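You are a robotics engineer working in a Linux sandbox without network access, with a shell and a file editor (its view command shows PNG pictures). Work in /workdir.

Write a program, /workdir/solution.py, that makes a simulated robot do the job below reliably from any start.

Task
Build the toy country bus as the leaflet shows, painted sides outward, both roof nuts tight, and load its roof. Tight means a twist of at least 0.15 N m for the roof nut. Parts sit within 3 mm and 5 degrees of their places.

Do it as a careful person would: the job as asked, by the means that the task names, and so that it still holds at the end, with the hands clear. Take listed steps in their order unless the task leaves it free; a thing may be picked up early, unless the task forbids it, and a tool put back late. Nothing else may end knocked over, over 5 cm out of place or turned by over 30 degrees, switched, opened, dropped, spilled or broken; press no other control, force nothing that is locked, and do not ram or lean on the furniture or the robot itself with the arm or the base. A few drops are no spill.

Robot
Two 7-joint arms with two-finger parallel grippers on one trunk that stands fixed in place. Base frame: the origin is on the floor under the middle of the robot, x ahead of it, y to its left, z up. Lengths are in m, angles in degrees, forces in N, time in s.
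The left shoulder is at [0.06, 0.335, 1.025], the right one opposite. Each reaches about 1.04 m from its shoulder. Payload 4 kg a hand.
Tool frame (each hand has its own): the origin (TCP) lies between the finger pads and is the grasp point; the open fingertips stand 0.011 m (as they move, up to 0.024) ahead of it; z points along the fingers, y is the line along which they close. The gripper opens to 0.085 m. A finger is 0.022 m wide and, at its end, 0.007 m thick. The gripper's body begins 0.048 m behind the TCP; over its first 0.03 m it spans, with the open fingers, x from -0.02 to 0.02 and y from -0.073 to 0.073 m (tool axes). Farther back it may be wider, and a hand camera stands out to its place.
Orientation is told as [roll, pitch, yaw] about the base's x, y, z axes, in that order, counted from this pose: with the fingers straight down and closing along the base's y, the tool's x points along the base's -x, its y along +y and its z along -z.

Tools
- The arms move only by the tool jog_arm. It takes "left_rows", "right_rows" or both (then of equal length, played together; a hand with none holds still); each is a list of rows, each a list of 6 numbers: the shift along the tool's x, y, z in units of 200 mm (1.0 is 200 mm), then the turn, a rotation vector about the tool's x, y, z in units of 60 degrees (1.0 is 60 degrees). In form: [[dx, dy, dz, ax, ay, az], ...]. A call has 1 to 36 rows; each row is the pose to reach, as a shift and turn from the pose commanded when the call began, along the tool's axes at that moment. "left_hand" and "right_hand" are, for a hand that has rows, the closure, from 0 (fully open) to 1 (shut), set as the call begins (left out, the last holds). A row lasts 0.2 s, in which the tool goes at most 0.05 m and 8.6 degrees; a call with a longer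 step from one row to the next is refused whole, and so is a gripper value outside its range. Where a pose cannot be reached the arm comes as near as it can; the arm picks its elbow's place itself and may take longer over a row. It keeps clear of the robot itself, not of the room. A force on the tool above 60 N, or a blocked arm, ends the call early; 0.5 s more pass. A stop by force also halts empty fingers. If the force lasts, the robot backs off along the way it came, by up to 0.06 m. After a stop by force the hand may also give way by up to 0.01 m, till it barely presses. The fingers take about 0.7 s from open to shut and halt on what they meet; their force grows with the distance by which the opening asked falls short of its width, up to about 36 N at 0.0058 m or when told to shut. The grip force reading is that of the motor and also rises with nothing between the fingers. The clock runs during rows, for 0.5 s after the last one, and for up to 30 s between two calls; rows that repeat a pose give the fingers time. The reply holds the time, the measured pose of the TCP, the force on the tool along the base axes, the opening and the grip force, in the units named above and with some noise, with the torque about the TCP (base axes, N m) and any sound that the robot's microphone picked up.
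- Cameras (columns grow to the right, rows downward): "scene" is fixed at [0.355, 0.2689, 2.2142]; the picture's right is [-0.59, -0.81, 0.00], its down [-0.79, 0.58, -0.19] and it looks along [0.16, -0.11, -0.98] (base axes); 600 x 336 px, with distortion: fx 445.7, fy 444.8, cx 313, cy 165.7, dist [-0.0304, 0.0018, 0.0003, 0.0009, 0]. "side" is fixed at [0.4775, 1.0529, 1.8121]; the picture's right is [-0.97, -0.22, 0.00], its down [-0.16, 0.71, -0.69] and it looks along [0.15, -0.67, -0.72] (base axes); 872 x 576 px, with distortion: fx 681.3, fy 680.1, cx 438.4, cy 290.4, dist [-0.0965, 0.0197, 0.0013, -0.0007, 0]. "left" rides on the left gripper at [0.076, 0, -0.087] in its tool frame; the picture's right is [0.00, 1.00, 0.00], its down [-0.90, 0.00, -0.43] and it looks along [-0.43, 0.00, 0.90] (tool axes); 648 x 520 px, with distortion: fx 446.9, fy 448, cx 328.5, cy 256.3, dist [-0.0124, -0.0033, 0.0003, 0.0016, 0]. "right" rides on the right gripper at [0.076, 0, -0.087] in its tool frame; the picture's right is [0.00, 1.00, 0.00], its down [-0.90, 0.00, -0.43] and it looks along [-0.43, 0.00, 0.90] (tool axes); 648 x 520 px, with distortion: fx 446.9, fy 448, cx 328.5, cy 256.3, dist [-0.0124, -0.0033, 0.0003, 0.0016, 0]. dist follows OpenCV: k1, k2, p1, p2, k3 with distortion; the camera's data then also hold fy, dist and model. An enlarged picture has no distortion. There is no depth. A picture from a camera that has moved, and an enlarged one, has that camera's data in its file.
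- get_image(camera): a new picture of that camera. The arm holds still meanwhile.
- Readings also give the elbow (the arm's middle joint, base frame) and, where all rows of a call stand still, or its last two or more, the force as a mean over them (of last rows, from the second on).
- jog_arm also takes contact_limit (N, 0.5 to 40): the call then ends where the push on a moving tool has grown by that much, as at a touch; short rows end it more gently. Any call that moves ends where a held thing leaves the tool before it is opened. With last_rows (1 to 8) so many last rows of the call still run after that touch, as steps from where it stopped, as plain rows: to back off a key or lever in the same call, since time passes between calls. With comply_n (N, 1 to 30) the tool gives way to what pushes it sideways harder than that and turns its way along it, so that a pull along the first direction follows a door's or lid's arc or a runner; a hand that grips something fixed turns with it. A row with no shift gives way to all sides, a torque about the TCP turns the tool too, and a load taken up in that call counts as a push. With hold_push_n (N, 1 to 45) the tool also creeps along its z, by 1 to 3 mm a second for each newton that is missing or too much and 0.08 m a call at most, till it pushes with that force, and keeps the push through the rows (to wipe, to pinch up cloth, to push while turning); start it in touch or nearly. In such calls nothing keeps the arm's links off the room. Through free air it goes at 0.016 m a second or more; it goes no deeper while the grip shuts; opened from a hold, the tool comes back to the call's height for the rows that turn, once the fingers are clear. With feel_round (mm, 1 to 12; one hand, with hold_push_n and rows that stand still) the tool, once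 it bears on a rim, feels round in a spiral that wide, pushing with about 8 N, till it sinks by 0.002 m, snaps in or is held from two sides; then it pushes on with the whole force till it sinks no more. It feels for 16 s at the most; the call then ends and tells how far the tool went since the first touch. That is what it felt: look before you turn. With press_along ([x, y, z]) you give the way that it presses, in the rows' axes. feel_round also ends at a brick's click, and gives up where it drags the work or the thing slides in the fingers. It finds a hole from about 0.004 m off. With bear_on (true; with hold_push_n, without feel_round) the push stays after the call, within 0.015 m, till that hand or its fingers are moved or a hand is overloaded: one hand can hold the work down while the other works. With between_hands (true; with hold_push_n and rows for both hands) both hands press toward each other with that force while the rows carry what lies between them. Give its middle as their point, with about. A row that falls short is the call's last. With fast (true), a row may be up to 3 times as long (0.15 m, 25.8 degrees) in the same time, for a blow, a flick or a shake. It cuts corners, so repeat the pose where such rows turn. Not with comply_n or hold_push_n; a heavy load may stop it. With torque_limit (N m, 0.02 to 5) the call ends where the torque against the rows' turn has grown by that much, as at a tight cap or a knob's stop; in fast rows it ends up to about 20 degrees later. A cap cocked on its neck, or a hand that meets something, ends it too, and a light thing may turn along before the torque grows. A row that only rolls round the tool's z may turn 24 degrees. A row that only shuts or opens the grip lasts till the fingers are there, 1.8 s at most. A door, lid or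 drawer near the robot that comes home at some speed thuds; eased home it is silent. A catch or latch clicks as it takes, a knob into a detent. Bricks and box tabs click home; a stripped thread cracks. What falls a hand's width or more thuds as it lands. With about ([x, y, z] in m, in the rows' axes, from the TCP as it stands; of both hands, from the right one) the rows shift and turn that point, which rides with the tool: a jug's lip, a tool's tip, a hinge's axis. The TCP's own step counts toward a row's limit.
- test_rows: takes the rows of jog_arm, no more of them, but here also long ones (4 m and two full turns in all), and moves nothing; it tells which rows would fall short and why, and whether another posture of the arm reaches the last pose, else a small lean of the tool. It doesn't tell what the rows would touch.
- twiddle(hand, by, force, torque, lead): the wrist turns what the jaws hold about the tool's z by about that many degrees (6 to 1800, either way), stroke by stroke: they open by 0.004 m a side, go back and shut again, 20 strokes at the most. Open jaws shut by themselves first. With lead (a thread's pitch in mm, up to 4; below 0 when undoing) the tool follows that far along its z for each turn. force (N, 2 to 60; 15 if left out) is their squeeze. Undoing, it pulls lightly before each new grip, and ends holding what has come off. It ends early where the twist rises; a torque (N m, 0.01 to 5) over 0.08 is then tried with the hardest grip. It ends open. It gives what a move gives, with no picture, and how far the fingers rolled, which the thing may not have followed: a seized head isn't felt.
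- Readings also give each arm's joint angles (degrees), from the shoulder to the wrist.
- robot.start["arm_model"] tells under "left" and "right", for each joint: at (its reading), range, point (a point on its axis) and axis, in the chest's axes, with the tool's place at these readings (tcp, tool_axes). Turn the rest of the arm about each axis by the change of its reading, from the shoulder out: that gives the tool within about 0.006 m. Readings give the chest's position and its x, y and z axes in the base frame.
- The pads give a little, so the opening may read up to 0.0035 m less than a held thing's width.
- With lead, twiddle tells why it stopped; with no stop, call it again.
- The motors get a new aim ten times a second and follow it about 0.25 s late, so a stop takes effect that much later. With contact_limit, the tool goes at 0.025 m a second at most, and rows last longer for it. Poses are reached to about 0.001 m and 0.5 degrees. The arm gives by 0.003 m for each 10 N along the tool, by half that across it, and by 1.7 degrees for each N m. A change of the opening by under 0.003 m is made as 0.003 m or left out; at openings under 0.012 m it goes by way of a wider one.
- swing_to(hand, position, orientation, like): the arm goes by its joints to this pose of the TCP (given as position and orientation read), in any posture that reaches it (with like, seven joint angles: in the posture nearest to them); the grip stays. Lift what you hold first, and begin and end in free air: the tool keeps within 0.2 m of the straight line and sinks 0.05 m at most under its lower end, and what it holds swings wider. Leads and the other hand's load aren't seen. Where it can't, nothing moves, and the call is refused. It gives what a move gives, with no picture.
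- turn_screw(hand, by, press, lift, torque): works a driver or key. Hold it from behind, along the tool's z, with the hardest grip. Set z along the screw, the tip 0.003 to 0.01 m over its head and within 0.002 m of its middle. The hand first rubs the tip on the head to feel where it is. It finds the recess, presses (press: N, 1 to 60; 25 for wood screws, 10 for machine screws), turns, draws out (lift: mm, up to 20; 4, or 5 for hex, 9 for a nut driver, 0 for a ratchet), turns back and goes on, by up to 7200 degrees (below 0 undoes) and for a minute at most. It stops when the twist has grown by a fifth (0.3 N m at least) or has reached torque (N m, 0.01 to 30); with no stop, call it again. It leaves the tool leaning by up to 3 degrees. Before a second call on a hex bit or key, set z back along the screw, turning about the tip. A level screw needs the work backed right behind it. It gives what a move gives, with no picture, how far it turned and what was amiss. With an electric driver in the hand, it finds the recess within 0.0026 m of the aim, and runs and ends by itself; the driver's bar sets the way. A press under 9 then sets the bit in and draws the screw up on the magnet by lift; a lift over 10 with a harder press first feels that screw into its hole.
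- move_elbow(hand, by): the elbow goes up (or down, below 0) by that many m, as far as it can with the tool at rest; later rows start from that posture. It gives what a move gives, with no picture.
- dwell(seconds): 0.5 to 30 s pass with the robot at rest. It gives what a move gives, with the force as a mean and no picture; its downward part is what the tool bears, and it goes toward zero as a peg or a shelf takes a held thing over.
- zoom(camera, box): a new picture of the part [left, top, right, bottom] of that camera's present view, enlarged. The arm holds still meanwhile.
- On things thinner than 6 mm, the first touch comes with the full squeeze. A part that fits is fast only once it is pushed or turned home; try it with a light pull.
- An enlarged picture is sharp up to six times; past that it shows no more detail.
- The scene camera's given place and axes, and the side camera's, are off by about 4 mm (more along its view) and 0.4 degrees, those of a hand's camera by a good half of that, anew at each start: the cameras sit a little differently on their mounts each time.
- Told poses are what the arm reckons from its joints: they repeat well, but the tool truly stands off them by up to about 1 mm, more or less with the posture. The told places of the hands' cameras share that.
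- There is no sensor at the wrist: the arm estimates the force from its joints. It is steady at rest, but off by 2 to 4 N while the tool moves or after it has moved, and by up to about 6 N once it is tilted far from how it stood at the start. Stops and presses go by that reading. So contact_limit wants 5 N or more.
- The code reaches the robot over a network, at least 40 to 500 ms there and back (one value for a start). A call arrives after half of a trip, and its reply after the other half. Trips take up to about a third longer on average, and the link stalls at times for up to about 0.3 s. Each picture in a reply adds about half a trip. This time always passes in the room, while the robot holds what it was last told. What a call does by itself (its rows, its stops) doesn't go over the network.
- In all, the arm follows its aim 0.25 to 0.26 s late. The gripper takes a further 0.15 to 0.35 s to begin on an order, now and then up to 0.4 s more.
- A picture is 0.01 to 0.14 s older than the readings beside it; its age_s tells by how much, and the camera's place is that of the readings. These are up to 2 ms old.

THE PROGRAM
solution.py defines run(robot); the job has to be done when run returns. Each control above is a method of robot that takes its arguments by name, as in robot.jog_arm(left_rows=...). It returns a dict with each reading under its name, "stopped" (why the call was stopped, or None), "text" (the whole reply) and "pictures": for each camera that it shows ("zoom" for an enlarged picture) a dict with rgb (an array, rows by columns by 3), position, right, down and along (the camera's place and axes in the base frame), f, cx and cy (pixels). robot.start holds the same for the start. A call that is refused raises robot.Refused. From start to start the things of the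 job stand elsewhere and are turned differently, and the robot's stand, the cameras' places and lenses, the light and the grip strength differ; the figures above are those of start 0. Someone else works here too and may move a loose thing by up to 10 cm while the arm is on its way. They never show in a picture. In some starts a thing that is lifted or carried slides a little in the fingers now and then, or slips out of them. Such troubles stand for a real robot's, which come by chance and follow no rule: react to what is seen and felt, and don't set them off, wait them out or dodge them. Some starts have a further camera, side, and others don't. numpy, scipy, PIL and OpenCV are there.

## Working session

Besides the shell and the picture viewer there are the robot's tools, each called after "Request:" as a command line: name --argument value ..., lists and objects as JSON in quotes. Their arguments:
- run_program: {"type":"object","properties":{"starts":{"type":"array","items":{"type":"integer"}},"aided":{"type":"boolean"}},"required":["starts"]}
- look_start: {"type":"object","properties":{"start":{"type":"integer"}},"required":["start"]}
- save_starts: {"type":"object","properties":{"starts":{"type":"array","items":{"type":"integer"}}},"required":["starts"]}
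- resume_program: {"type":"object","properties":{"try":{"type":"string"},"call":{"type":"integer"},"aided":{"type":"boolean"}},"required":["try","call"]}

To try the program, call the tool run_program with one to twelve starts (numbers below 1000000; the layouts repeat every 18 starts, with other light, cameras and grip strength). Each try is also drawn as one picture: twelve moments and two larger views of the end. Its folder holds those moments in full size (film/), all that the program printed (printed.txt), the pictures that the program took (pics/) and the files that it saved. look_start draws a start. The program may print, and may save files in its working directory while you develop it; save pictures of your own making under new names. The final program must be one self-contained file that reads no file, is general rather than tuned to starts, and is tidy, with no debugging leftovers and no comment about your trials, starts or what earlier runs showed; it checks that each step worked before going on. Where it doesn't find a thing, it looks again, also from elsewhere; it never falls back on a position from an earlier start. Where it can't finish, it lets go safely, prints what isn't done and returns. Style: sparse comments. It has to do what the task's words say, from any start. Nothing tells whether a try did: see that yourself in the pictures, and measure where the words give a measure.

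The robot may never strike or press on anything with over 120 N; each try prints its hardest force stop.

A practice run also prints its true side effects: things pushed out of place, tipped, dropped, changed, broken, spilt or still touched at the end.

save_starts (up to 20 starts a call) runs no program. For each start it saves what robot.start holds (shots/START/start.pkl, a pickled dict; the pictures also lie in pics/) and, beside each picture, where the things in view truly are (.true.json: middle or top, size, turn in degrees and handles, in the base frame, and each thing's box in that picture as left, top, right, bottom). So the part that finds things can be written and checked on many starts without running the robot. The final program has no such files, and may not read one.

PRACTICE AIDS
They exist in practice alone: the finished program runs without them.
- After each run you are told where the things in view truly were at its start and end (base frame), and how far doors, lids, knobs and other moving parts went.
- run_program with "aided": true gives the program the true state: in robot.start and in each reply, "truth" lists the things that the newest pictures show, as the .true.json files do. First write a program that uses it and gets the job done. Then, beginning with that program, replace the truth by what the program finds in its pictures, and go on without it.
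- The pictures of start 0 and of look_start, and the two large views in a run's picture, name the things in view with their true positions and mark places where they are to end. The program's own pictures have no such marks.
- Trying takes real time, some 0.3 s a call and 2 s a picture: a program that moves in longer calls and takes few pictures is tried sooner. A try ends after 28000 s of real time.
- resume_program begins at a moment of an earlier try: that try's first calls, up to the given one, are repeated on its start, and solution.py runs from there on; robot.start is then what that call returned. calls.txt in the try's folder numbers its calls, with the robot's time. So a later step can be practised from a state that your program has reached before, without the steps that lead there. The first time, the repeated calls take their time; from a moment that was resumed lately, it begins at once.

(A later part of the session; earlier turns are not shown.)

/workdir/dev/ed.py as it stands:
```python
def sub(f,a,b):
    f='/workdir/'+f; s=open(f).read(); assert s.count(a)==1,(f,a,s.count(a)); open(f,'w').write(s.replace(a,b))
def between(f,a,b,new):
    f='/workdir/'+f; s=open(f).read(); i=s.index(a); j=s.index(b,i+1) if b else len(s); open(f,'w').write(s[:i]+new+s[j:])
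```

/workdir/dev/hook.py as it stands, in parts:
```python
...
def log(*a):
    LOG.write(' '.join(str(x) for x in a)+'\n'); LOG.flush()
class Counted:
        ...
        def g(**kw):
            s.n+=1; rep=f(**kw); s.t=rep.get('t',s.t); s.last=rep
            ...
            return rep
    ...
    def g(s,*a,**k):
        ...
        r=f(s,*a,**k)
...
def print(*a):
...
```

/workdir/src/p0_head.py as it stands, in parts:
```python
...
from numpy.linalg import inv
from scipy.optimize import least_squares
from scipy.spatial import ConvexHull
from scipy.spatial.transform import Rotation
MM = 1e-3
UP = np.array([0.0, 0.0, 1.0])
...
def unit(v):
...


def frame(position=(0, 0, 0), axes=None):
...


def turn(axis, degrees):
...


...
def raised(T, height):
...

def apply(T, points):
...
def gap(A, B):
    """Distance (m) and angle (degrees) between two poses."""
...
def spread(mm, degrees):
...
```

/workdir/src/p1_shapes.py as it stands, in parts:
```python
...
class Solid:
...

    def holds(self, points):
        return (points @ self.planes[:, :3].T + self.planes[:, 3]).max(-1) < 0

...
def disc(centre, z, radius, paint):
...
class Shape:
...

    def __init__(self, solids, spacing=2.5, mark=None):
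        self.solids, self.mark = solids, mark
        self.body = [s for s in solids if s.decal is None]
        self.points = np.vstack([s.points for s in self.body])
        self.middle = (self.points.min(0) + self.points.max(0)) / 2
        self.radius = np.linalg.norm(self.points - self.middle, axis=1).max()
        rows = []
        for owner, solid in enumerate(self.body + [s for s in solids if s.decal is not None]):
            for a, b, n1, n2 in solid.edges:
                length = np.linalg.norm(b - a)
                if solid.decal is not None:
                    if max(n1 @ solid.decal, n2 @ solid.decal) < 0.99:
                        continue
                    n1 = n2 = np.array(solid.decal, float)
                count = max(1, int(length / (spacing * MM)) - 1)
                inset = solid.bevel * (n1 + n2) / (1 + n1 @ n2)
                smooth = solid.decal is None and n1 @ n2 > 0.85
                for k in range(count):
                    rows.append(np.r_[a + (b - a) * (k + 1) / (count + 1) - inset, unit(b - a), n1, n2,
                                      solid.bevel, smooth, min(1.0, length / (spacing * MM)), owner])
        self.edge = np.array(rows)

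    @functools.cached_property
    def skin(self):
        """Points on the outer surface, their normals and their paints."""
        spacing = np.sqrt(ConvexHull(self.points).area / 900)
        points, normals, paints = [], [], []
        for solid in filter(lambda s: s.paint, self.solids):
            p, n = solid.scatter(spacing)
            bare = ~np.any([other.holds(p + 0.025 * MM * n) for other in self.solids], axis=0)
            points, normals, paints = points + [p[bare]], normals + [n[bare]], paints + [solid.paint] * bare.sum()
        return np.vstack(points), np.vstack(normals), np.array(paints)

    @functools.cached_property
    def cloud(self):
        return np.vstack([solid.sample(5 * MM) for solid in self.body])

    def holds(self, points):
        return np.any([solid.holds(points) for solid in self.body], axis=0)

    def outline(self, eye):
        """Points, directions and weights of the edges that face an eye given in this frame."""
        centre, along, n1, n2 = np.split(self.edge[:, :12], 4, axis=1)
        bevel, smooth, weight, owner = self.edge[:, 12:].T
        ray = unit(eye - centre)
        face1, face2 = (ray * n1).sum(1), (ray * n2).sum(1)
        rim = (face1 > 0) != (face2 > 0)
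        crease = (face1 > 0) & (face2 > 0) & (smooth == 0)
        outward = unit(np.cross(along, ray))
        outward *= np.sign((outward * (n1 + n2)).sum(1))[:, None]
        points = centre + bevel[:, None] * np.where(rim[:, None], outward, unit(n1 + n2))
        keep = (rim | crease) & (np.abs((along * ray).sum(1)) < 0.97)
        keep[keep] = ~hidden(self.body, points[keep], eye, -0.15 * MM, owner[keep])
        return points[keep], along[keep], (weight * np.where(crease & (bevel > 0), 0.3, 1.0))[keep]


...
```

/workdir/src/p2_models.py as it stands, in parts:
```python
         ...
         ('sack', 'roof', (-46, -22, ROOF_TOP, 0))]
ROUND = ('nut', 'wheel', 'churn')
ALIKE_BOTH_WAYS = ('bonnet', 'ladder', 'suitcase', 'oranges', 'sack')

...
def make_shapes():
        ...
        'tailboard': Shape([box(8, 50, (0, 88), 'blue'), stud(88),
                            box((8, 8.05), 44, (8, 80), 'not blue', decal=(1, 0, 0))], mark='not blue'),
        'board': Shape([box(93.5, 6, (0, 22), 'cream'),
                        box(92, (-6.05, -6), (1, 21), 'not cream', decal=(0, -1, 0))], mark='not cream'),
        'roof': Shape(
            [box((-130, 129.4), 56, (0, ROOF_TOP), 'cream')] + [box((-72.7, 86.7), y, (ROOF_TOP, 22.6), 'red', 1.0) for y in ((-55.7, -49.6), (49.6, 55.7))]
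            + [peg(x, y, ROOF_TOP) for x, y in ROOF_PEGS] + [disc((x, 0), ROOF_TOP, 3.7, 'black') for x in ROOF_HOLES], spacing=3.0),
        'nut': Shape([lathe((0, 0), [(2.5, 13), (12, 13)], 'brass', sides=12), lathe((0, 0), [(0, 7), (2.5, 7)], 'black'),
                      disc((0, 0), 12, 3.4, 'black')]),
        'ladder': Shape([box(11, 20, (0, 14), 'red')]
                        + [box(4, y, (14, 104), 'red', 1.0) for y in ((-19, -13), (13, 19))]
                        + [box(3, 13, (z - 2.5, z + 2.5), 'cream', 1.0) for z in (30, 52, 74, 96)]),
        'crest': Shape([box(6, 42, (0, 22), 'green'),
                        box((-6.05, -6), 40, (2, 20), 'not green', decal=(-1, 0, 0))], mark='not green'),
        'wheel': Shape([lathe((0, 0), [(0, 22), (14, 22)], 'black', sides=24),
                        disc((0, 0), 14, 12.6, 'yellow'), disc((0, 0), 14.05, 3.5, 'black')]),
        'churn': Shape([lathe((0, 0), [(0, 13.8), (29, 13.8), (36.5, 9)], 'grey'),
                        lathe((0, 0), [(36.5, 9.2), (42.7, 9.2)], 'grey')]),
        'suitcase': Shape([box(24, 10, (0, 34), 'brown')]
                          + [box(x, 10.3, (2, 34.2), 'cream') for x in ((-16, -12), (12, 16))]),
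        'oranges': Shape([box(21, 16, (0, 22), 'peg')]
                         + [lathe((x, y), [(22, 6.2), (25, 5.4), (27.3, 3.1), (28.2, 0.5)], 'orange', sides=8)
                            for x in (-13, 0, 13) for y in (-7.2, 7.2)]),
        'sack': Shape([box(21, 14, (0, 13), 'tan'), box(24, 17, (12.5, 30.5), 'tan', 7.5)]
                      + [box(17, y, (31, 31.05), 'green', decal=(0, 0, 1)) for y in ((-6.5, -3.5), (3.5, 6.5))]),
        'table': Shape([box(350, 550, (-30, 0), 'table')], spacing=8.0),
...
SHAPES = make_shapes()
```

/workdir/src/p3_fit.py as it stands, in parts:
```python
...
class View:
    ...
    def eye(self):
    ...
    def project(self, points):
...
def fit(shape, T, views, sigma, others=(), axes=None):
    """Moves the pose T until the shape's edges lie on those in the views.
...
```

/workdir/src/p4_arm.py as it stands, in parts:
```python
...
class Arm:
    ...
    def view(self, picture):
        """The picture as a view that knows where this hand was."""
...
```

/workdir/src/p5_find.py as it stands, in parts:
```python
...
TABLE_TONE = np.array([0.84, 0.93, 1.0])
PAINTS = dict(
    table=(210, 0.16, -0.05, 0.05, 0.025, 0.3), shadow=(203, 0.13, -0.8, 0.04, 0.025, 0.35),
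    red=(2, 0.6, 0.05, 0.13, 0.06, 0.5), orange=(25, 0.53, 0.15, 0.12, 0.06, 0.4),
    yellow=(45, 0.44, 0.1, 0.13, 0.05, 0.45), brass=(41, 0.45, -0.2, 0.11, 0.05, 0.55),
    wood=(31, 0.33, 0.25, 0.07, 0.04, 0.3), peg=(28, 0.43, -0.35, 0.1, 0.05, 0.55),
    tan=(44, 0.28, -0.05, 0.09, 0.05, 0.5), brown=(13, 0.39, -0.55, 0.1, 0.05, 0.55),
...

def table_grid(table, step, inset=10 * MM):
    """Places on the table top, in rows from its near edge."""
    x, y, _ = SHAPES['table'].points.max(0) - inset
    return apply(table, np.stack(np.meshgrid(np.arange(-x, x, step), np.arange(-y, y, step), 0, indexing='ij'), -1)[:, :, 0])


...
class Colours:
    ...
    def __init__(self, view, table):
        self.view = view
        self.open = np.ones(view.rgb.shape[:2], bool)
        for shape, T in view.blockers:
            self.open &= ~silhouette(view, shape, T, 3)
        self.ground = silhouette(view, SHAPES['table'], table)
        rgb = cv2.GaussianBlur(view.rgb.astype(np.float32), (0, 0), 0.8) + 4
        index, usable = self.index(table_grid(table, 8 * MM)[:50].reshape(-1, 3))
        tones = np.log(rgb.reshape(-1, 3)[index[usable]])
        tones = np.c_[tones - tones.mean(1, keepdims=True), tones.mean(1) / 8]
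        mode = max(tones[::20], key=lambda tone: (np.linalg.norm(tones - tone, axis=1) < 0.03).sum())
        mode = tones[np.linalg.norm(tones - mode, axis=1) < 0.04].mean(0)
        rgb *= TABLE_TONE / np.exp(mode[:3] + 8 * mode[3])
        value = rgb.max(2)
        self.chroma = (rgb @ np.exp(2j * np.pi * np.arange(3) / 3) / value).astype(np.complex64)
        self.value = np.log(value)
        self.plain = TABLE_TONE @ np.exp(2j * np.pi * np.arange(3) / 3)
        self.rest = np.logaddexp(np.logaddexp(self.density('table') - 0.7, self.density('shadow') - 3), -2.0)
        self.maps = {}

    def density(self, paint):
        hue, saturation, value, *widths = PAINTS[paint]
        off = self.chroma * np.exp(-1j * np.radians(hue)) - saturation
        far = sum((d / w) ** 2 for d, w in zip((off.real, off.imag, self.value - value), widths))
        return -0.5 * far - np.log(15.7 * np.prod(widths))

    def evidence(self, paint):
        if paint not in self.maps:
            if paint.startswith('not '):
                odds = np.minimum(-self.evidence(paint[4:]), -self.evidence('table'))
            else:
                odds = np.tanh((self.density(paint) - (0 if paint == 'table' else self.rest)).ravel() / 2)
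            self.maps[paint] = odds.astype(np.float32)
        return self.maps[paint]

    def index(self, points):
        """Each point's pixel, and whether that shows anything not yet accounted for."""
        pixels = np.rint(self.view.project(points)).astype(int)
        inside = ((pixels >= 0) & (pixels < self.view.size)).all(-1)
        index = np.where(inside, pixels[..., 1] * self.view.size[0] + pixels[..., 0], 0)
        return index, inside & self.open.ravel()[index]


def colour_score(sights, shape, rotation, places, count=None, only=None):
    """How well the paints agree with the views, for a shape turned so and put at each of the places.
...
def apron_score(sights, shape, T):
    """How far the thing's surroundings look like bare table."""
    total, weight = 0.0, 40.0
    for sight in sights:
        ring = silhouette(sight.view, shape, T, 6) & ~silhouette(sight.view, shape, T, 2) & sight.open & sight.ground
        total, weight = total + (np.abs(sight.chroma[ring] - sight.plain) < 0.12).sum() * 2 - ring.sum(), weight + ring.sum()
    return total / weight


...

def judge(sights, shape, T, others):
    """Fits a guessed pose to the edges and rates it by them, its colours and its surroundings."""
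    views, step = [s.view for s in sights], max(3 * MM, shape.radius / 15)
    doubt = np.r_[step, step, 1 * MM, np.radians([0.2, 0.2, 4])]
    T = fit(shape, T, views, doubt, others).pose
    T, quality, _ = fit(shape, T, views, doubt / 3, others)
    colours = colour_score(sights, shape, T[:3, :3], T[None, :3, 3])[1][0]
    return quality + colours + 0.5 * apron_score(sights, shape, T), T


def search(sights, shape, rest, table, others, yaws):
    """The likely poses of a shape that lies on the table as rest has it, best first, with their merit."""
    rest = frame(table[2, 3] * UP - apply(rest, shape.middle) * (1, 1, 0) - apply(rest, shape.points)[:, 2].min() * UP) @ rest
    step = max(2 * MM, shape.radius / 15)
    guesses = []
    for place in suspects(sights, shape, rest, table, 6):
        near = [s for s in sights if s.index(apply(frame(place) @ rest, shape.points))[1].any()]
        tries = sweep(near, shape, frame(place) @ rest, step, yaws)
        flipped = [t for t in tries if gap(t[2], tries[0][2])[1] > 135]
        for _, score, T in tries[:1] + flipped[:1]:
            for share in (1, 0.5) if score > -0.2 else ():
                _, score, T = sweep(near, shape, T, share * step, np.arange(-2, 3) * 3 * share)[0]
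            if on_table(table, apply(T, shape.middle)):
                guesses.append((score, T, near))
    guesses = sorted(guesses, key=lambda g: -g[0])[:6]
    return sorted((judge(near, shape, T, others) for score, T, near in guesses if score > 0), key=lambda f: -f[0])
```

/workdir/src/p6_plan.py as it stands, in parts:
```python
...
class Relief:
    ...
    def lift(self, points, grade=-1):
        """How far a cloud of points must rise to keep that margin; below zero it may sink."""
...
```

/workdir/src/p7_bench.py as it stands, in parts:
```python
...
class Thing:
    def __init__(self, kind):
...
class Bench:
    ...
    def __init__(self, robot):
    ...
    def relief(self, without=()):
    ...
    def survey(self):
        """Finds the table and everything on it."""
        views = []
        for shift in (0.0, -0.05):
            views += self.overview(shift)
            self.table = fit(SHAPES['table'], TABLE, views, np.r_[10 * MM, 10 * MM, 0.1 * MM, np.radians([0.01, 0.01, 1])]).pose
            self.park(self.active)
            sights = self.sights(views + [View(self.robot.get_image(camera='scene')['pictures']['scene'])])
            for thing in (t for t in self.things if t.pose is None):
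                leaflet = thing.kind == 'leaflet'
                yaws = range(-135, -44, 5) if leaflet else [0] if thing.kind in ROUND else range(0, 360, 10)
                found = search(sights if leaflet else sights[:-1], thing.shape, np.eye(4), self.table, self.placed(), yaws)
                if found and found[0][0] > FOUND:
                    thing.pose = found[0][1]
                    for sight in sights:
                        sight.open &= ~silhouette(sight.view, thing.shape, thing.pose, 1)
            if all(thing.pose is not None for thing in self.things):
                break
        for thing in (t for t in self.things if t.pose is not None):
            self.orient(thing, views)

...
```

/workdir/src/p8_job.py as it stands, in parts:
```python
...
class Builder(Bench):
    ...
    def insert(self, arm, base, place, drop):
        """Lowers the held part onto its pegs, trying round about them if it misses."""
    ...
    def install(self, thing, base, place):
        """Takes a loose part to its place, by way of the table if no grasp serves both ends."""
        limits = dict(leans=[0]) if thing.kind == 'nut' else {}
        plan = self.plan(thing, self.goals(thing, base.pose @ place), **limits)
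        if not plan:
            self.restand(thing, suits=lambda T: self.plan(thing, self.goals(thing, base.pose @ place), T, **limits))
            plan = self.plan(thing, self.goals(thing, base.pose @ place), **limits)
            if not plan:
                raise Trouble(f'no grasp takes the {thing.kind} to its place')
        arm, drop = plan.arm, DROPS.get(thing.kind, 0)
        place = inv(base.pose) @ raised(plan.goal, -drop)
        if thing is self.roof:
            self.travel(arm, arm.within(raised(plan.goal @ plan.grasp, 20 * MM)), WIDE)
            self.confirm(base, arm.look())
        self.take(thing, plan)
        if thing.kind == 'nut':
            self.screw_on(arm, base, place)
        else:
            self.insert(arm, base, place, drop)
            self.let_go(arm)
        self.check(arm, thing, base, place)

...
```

View /workdir/v/s.jpg

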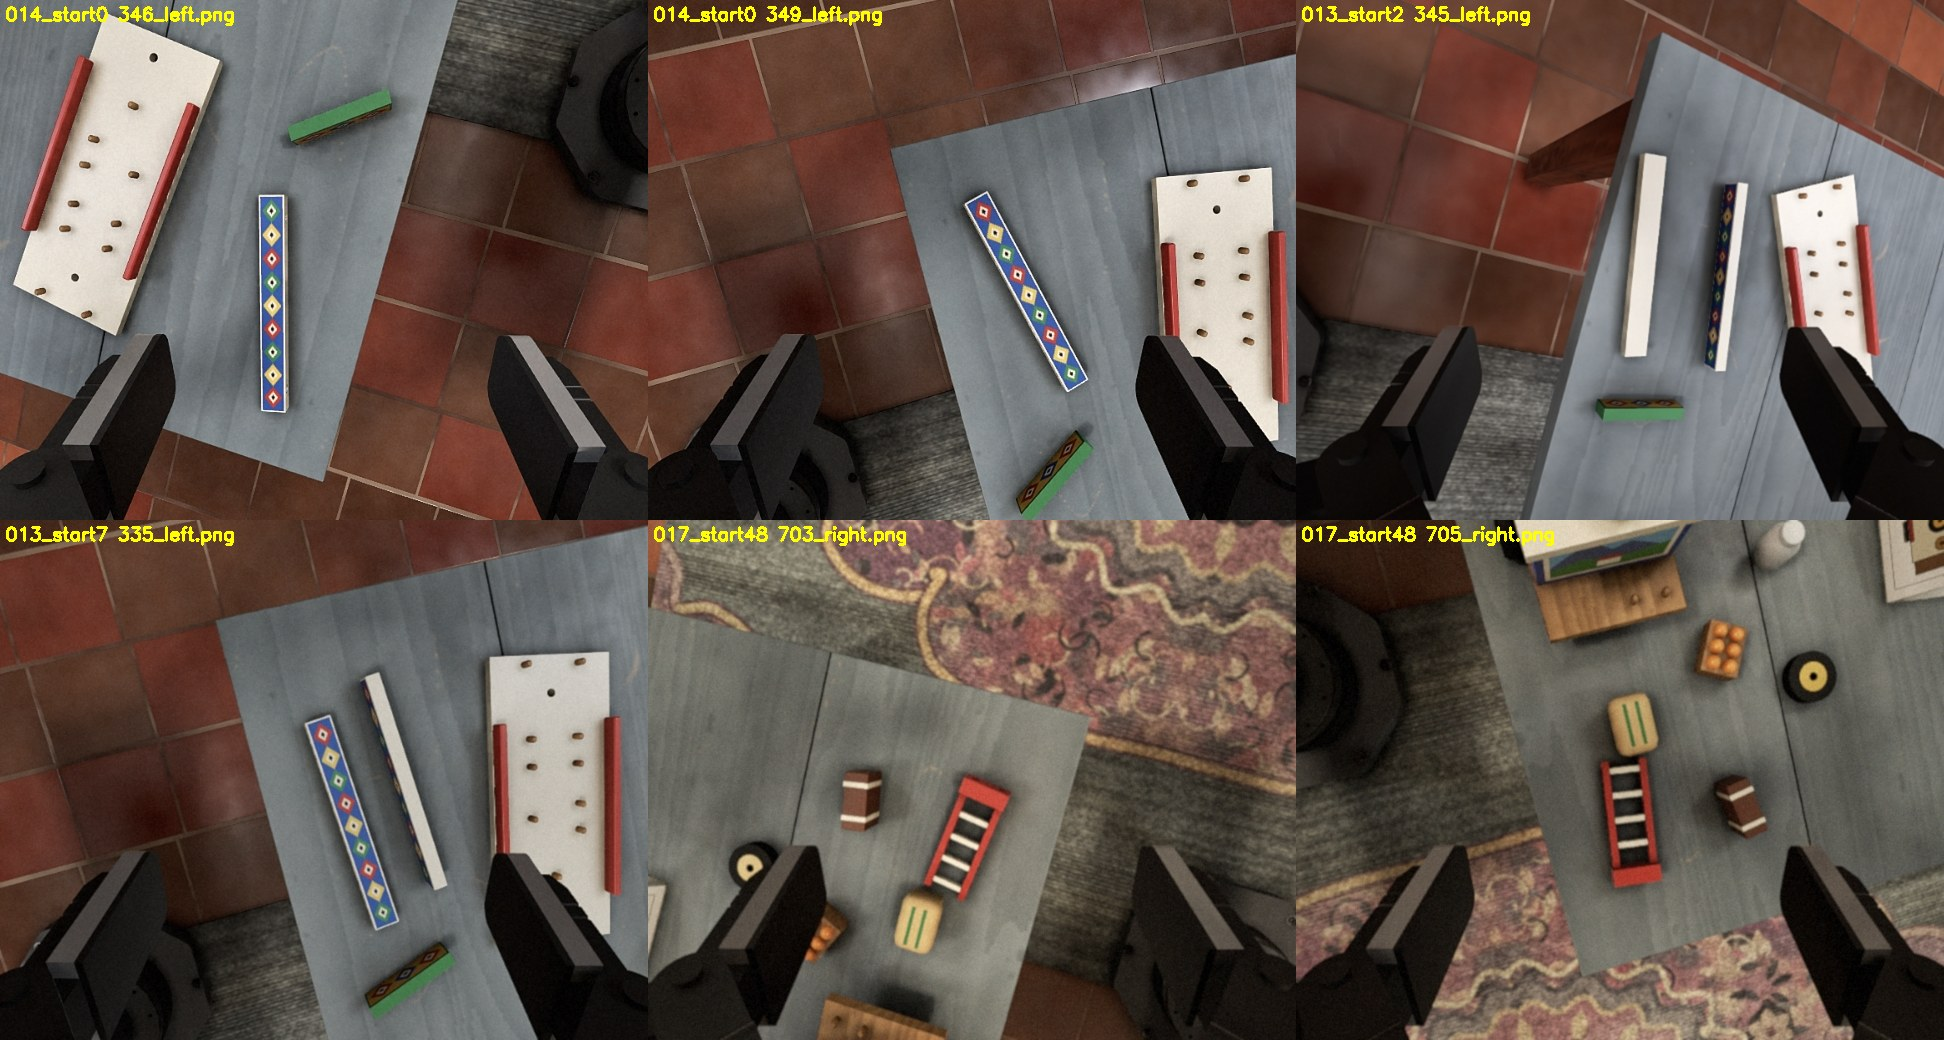

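```bash
cd /workdir/dev; export OMP_NUM_THREADS=1 OPENBLAS_NUM_THREADS=1; cp -r ../src /tmp/src_018; python3 - <<'EOF'
from ed import *
f='src/p1_shapes.py'
sub(f,'''    def holds(self, points):
        return np.any([solid''','''    @functools.cached_property
    def centre(self):
        """The centre of mass."""
        return np.average([s.points.mean(0) for s in self.body], 0, [s.hull.volume for s in self.body])

    @functools.cached_property
    def rests(self):
        """The poses in which the shape lies still on the level z = 0, the upright one first."""
        planes = np.unique(ConvexHull(self.points).equations.round(4) + 0.0, axis=0)
        found = []
        for plane in planes[np.argsort(planes[:, 2])]:
            up = -unit(plane[:3])
            T = frame(axes=Rotation.align_vectors([UP], [up])[0].as_matrix())
            points = apply(T, self.points - self.centre)
            foot = points[points[:, 2] < points[:, 2].min() + 0.1 * MM]
            margin = -ConvexHull(foot[:, :2], qhull_options='QJ').equations[:, 2].max()
            if margin > max(1.5 * MM, -0.04 * foot[0, 2]) and not (self.is_round and abs(up[1]) > 0.01):
                found.append(raised(T, -apply(T, self.points)[:, 2].min()))
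        return found

    def rest_like(self, T):
        return max(self.rests, key=lambda rest: rest[2, :3] @ T[2, :3])

    def laid(self, T, level):
        """The pose nearest to T in which the shape rests on that level."""
        rest = self.rest_like(T)
        tip = Rotation.align_vectors([UP], [T[:3, :3] @ rest[2, :3]])[0].as_matrix()
        T = frame(apply(T, self.middle), tip @ T[:3, :3]) @ frame(-self.middle)
        return raised(T, level + rest[2, 3] - T[2, 3])

    def holds(self, points):
        return np.any([solid''')
sub(f,'''    def __init__(self, solids, spacing=2.5, mark=None):
        self.solids, self.mark = solids, mark''','''    def __init__(self, solids, spacing=2.5, mark=None, is_round=False):
        self.solids, self.mark, self.is_round = solids, mark, is_round''')
f='src/p2_models.py'
sub(f,"ROUND = ('nut', 'wheel', 'churn')\n","")
sub(f,"disc((0, 0), 12, 3.4, 'black')]),","disc((0, 0), 12, 3.4, 'black')], is_round=True),")
sub(f,"disc((0, 0), 14.05, 3.5, 'black')]),","disc((0, 0), 14.05, 3.5, 'black')], is_round=True),")
sub(f,"(42.7, 9.2)], 'grey')]),","(42.7, 9.2)], 'grey')], is_round=True),")
import re
for f in ('src/p7_bench.py','src/p8_job.py'):
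    s=open('/workdir/'+f).read(); s=s.replace('thing.kind in ROUND','thing.shape.is_round'); open('/workdir/'+f,'w').write(s)
f='src/p5_find.py'
sub(f,'''        self.plain = TABLE_TONE @ np.exp(2j * np.pi * np.arange(3) / 3)
''','''        self.plain = np.abs(self.chroma - TABLE_TONE @ np.exp(2j * np.pi * np.arange(3) / 3)) < 0.12
        self.depth = np.full(value.size, np.inf)
''')
sub(f,"(np.abs(sight.chroma[ring] - sight.plain) < 0.12).sum()","sight.plain[ring].sum()")
sub(f,'''    def evidence(self, paint):
        if paint not in self.maps:
            if paint.startswith('not '):
                odds = np.minimum(-self.evidence(paint[4:]), -self.evidence('table'))
''','''    def expect(self, placed):
        """Takes known things as the background, so that what lies on them still shows."""
        depth, paints = render(self.view, placed)
        self.depth = depth.ravel()
        self.ground |= np.isfinite(depth)
        for paint in set(np.unique(paints)) - {''}:
            region = cv2.dilate((paints == paint).astype(np.uint8), np.ones((5, 5), np.uint8)) > 0
            if paint in PAINTS and paint != 'paper':
                density = np.where(region, self.density(paint, 1.3) + 1, -np.inf)
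                self.rest, self.plain = np.logaddexp(self.rest, density), self.plain | (density > -1)
            else:
                self.open &= ~region

    def evidence(self, paint):
        if paint not in self.maps:
            if paint.startswith('not '):
                odds = np.minimum(-self.evidence(paint[4:]), -np.tanh(np.log(np.exp(self.rest.ravel()) - 0.13) / 2))
''')
sub(f,'''    def density(self, paint):
        hue, saturation, value, *widths = PAINTS[paint]
''','''    def density(self, paint, slack=1.0):
        hue, saturation, value = PAINTS[paint][:3]
        widths = slack * np.array(PAINTS[paint][3:])
''')
sub(f,"(0 if paint == 'table' else self.rest)","self.rest")
sub(f,'''        return index, inside & self.open.ravel()[index]
''','''        ahead = ((points - self.view.eye) ** 2).sum(-1) < (self.depth[index] + 3 * MM) ** 2
        return index, inside & ahead & self.open.ravel()[index]
''')
sub(f,'''def table_grid(''','''def render(view, placed):
    """For each pixel, the distance to the nearest of the placed shapes and its paint there."""
    rays = unit(np.insert(np.indices(view.size).T, 2, 1, -1) @ (view.pose[:3, :3] @ inv(view.K)).T)
    depth, paints = np.full(rays.shape[:2], np.inf), np.full(rays.shape[:2], '', '<U9')
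    for shape, T in placed:
        for solid in shape.solids:
            pixels = np.clip(view.project(apply(T, solid.points)), 0, view.size).astype(int)
            window = tuple(map(slice, pixels.min(0)[::-1], pixels.max(0)[::-1] + 1))
            normals = solid.planes[:, :3] @ T[:3, :3].T
            rate = rays[window] @ normals.T + 1e-12
            reach = (normals @ (T[:3, 3] - view.eye) - solid.planes[:, 3]) / rate
            enter, leave = np.where(rate < 0, reach, 0).max(-1), np.where(rate > 0, reach, np.inf).min(-1)
            hit = enter < np.minimum(leave, depth[window])
            depth[window][hit], paints[window][hit] = enter[hit], solid.paint or 'paper'
    return depth, paints


def table_grid(''')
open('/workdir/'+f,'a').write('''

def blobs(sights, shape, relief, table):
    """The places, on the table or on top of things, where the shape's paints show in several views."""
    paints, step = list(shape.skin[2]), 5 * MM
    grid = table_grid(table, step, 0)[:, :, None] + np.arange(0.5, 40)[:, None] * step * UP
    low = relief.lift(grid[..., None, :]) > -40 * MM
    for paint in (p for p in sorted(set(paints)) if paints.count(p) > 0.15 * len(paints)):
        total, weight = 0, 0.7
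        for sight in sights:
            index, usable = sight.index(grid[low])
            total, weight = total + usable * (sight.evidence(paint)[index] + 1) / 2, weight + usable
        heat = np.zeros(low.shape, np.float32)
        heat[low] = (total / weight) ** 3
        heat = gaussian_filter(heat, np.array([1, 1, 0.3]) * 0.25 * shape.radius / step)
        floor = 0.2 * heat.max()
        for _ in range(3):
            best = np.unravel_index(heat.argmax(), heat.shape)
            if heat[best] > floor:
                yield grid[best]
            heat[np.linalg.norm(grid - grid[best], axis=-1) < 0.8 * shape.radius] = 0


def evolve(sights, shape, place, level):
    """Poses near a place in which the shape's colours agree with the views, bred from all its rests."""
    chance = np.random.default_rng(0)
    points, normals, paints = (column[::8] for column in shape.skin)
    points, corners = points - shape.middle, shape.points[ConvexHull(shape.points).vertices] - shape.middle
    turns = np.array([(turn('z', yaw) @ rest)[:3, :3] for rest in shape.rests for yaw in range(0, 360, 20)])
    middles = np.tile(place, (len(turns), 1))
    for scale in 0.72 ** np.arange(10):
        brood = 2400 // len(turns)
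        steps = chance.normal(size=(len(turns), brood, 6)) * scale * np.repeat([3 * MM + 0.12 * shape.radius, 0.3], 3)
        steps[..., 3:5] *= chance.choice([0, 1], steps.shape[:2] + (1,))
        steps[:, 0] = 0
        R = Rotation.from_rotvec(steps[..., 3:].reshape(-1, 3)).as_matrix() @ np.repeat(turns, brood, 0)
        t = (middles[:, None] + steps[..., :3]).reshape(-1, 3)
        t[:, 2] = np.maximum(t[:, 2], level - (R[:, 2] @ corners.T).min(1))
        P, N, score = points @ R.swapaxes(1, 2) + t[:, None], normals @ R.swapaxes(1, 2), 0
        for sight in sights:
            index, usable = sight.index(P)
            share = np.maximum(N @ unit(sight.view.eye - place), 0) * usable
            score += sum((sight.evidence(p)[index[:, paints == p]] * share[:, paints == p]).sum(1) for p in set(paints))
        best = score.reshape(-1, brood).argmax(1) + np.arange(len(turns)) * brood
        best = best[np.argsort(-score[best])[:max(8, 2 * len(best) // 3)]]
        turns, middles = R[best], t[best]
    return [(s, frame(m, axes) @ frame(-shape.middle)) for s, m, axes in zip(score[best], middles, turns)]


def judge_freely(sights, shape, T, level, others):
    """Like judge, for a shape that may lie askew. One that nearly rests on the table is laid there."""
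    views = [s.view for s in sights]
    for mm, degrees in ((3, 8), (1.5, 4)):
        T, quality, _ = fit(shape, T, views, spread(mm, degrees), others)
    T = shape.unrolled(T)
    flat = shape.laid(T, level)
    sink = apply(T, shape.points)[:, 2] - apply(flat, shape.points)[:, 2]
    if np.abs(sink).max() < 4 * MM:
        merit, flat = judge(sights, shape, flat, others)
        return merit + 0.1, shape.laid(flat, level)
    height = apply(T, shape.points)[:, 2].min() - level
    return rate(sights, shape, T, quality) - (height < -3 * MM), T


def search_freely(sights, shape, places, level, others, last):
    """The best pose of a shape that may lie any way up near one of the places, with its merit.

    Where the pictures don't tell its ends apart, it is taken to point as it last did."""
    guesses = sorted((guess for place in places for guess in evolve(sights, shape, place, level)), key=lambda g: -g[0])
    distinct = []
    for score, T in guesses:
        if score > 0.6 * guesses[0][0] and all(np.abs(np.abs(T[:3, :3].T @ U[:3, :3]) - np.eye(3)).max() > 0.25
                                               or gap(T, U)[0] > 2.2 * shape.radius for U in distinct):
            distinct.append(T)
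    lengths, middle = np.ptp(shape.points, axis=0) ** 4, frame(shape.middle)
    best = (0, None)
    for T in distinct[:5]:
        T = judge_freely(sights, shape, T, level, others)[1]
        for flip in (np.eye(4), *(turn(axis, 180) for axis in 'xyz')):
            merit, U = judge_freely(sights, shape, T @ middle @ flip @ inv(middle), level, others)
            merit += 0.1 * np.average(np.diag(U[:3, :3].T @ last[:3, :3]), weights=lengths) * (not shape.is_round)
            best = max(best, (merit, U), key=lambda found: found[0])
    return best
''')
between(f,'''def judge(''','''def search(''','''def rate(sights, shape, T, quality):
    """The merit of a pose, from the quality of its edges, its colours and its surroundings."""
    return quality + colour_score(sights, shape, T[:3, :3], T[None, :3, 3])[1][0] + 0.5 * apron_score(sights, shape, T)


def judge(sights, shape, T, others):
    """Fits a guessed pose on the table to the edges, and rates it."""
    views, step = [s.view for s in sights], max(3 * MM, shape.radius / 15)
    doubt = np.r_[step, step, 1 * MM, np.radians([0.2, 0.2, 4])]
    T = fit(shape, T, views, doubt, others).pose
    T, quality, _ = fit(shape, T, views, doubt / 3, others)
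    return rate(sights, shape, T, quality), T


''')
sub('src/p0_head.py','from scipy.optimize import least_squares\n','from scipy.ndimage import gaussian_filter\n')
sub('src/p1_shapes.py','''    def laid(self''','''    def unrolled(self, T):
        """A round shape that doesn't stand is rolled about its axis until its y lies level."""
        if self.is_round and abs(T[2, 2]) < 0.995:
            return T @ turn('z', np.degrees(np.arctan2(T[2, 1], T[2, 0])))
        return T

    def laid(self''')
EOF
grep -n least_squares ../src/*.py; python3 - <<'EOF'
from lib import *
for k,s in SHAPES.items():
    if k not in('table','leaflet','chassis'): print(k,[tuple(np.round(T[2,:3],2).tolist()) for T in s.rests])
EOF
```

```text
bonnet [(0.0, 0.0, 1.0), (1.0, 0.0, 0.0), (0.0, -1.0, 0.0), (0.0, 1.0, 0.0), (-1.0, 0.0, 0.0), (0.0, -0.12, -0.99), (0.0, 0.12, -0.99)]
grille [(0.0, 0.0, 1.0), (-1.0, 0.0, 0.0), (0.96, 0.0, -0.29), (0.0, -0.95, -0.33), (0.0, 0.95, -0.33), (0.0, 0.0, -1.0)]
windscreen [(0.0, 0.0, 1.0), (1.0, 0.0, 0.0), (0.0, 1.0, 0.0), (-1.0, -0.07, 0.0), (0.0, -1.0, 0.0)]
tailboard [(0.0, 0.0, 1.0), (1.0, 0.0, 0.0), (0.0, 1.0, 0.0), (0.0, -1.0, 0.0), (-1.0, 0.0, 0.0), (0.0, 0.32, -0.95), (0.0, -0.32, -0.95)]
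board [(0.0, 0.0, 1.0), (1.0, 0.0, 0.0), (0.0, 1.0, 0.0), (0.0, -1.0, 0.0), (-1.0, 0.0, 0.0), (0.0, 0.0, -1.0)]
roof [(0.0, 0.0, 1.0), (0.0, 1.0, 0.0), (0.0, -1.0, 0.0), (0.0, 0.0, -1.0)]
nut [(0.0, 0.0, 1.0), (1.0, 0.0, 0.0), (-1.0, 0.0, 0.0), (0.0, 0.0, -1.0)]
ladder [(0.0, 0.0, 1.0), (0.0, -1.0, -0.01), (0.0, 1.0, -0.01), (1.0, 0.0, -0.08), (-1.0, 0.0, -0.08), (0.0, 0.0, -1.0)]
crest [(0.0, 0.0, 1.0), (1.0, 0.0, 0.0), (0.0, 1.0, 0.0), (0.0, -1.0, 0.0), (-1.0, 0.0, 0.0), (0.0, 0.0, -1.0)]
wheel [(0.0, 0.0, 1.0), (1.0, 0.0, 0.0), (-1.0, 0.0, 0.0), (0.0, 0.0, -1.0)]
churn [(0.0, 0.0, 1.0), (1.0, 0.0, 0.0), (-1.0, 0.0, 0.0), (0.0, 0.0, -1.0)]
suitcase [(0.0, 0.0, 1.0), (1.0, 0.0, 0.0), (0.0, 1.0, 0.0), (0.0, -1.0, 0.0), (-1.0, 0.0, 0.0), (0.0, 0.0, -1.0)]
oranges [(0.0, 0.0, 1.0), (1.0, 0.0, 0.0), (0.0, -1.0, 0.0), (0.0, 1.0, 0.0), (-1.0, 0.0, 0.0), (0.0, -0.67, -0.75), (0.0, 0.67, -0.75), (0.0, 0.0, -1.0)]
sack [(0.0, 0.0, 1.0), (0.97, 0.0, 0.23), (-0.97, 0.0, 0.23), (0.0, 1.0, 0.0), (0.0, -1.0, 0.0), (1.0, 0.0, 0.0), (-1.0, 0.0, 0.0), (0.0, 0.0, -1.0)]
green seat [(0.0, 0.0, 1.0), (1.0, 0.0, 0.0), (0.0, 1.0, 0.0), (0.0, -1.0, 0.0), (-1.0, 0.0, 0.0), (0.85, 0.0, -0.52)]
orange seat [(0.0, 0.0, 1.0), (1.0, 0.0, 0.0), (0.0, 1.0, 0.0), (0.0, -1.0, 0.0), (-1.0, 0.0, 0.0), (0.85, 0.0, -0.52)]
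purple seat [(0.0, 0.0, 1.0), (1.0, 0.0, 0.0), (0.0, 1.0, 0.0), (0.0, -1.0, 0.0), (-1.0, 0.0, 0.0), (0.85, 0.0, -0.52)]
teal seat [(0.0, 0.0, 1.0), (1.0, 0.0, 0.0), (0.0, 1.0, 0.0), (0.0, -1.0, 0.0), (-1.0, 0.0, 0.0), (0.85, 0.0, -0.52)]
```

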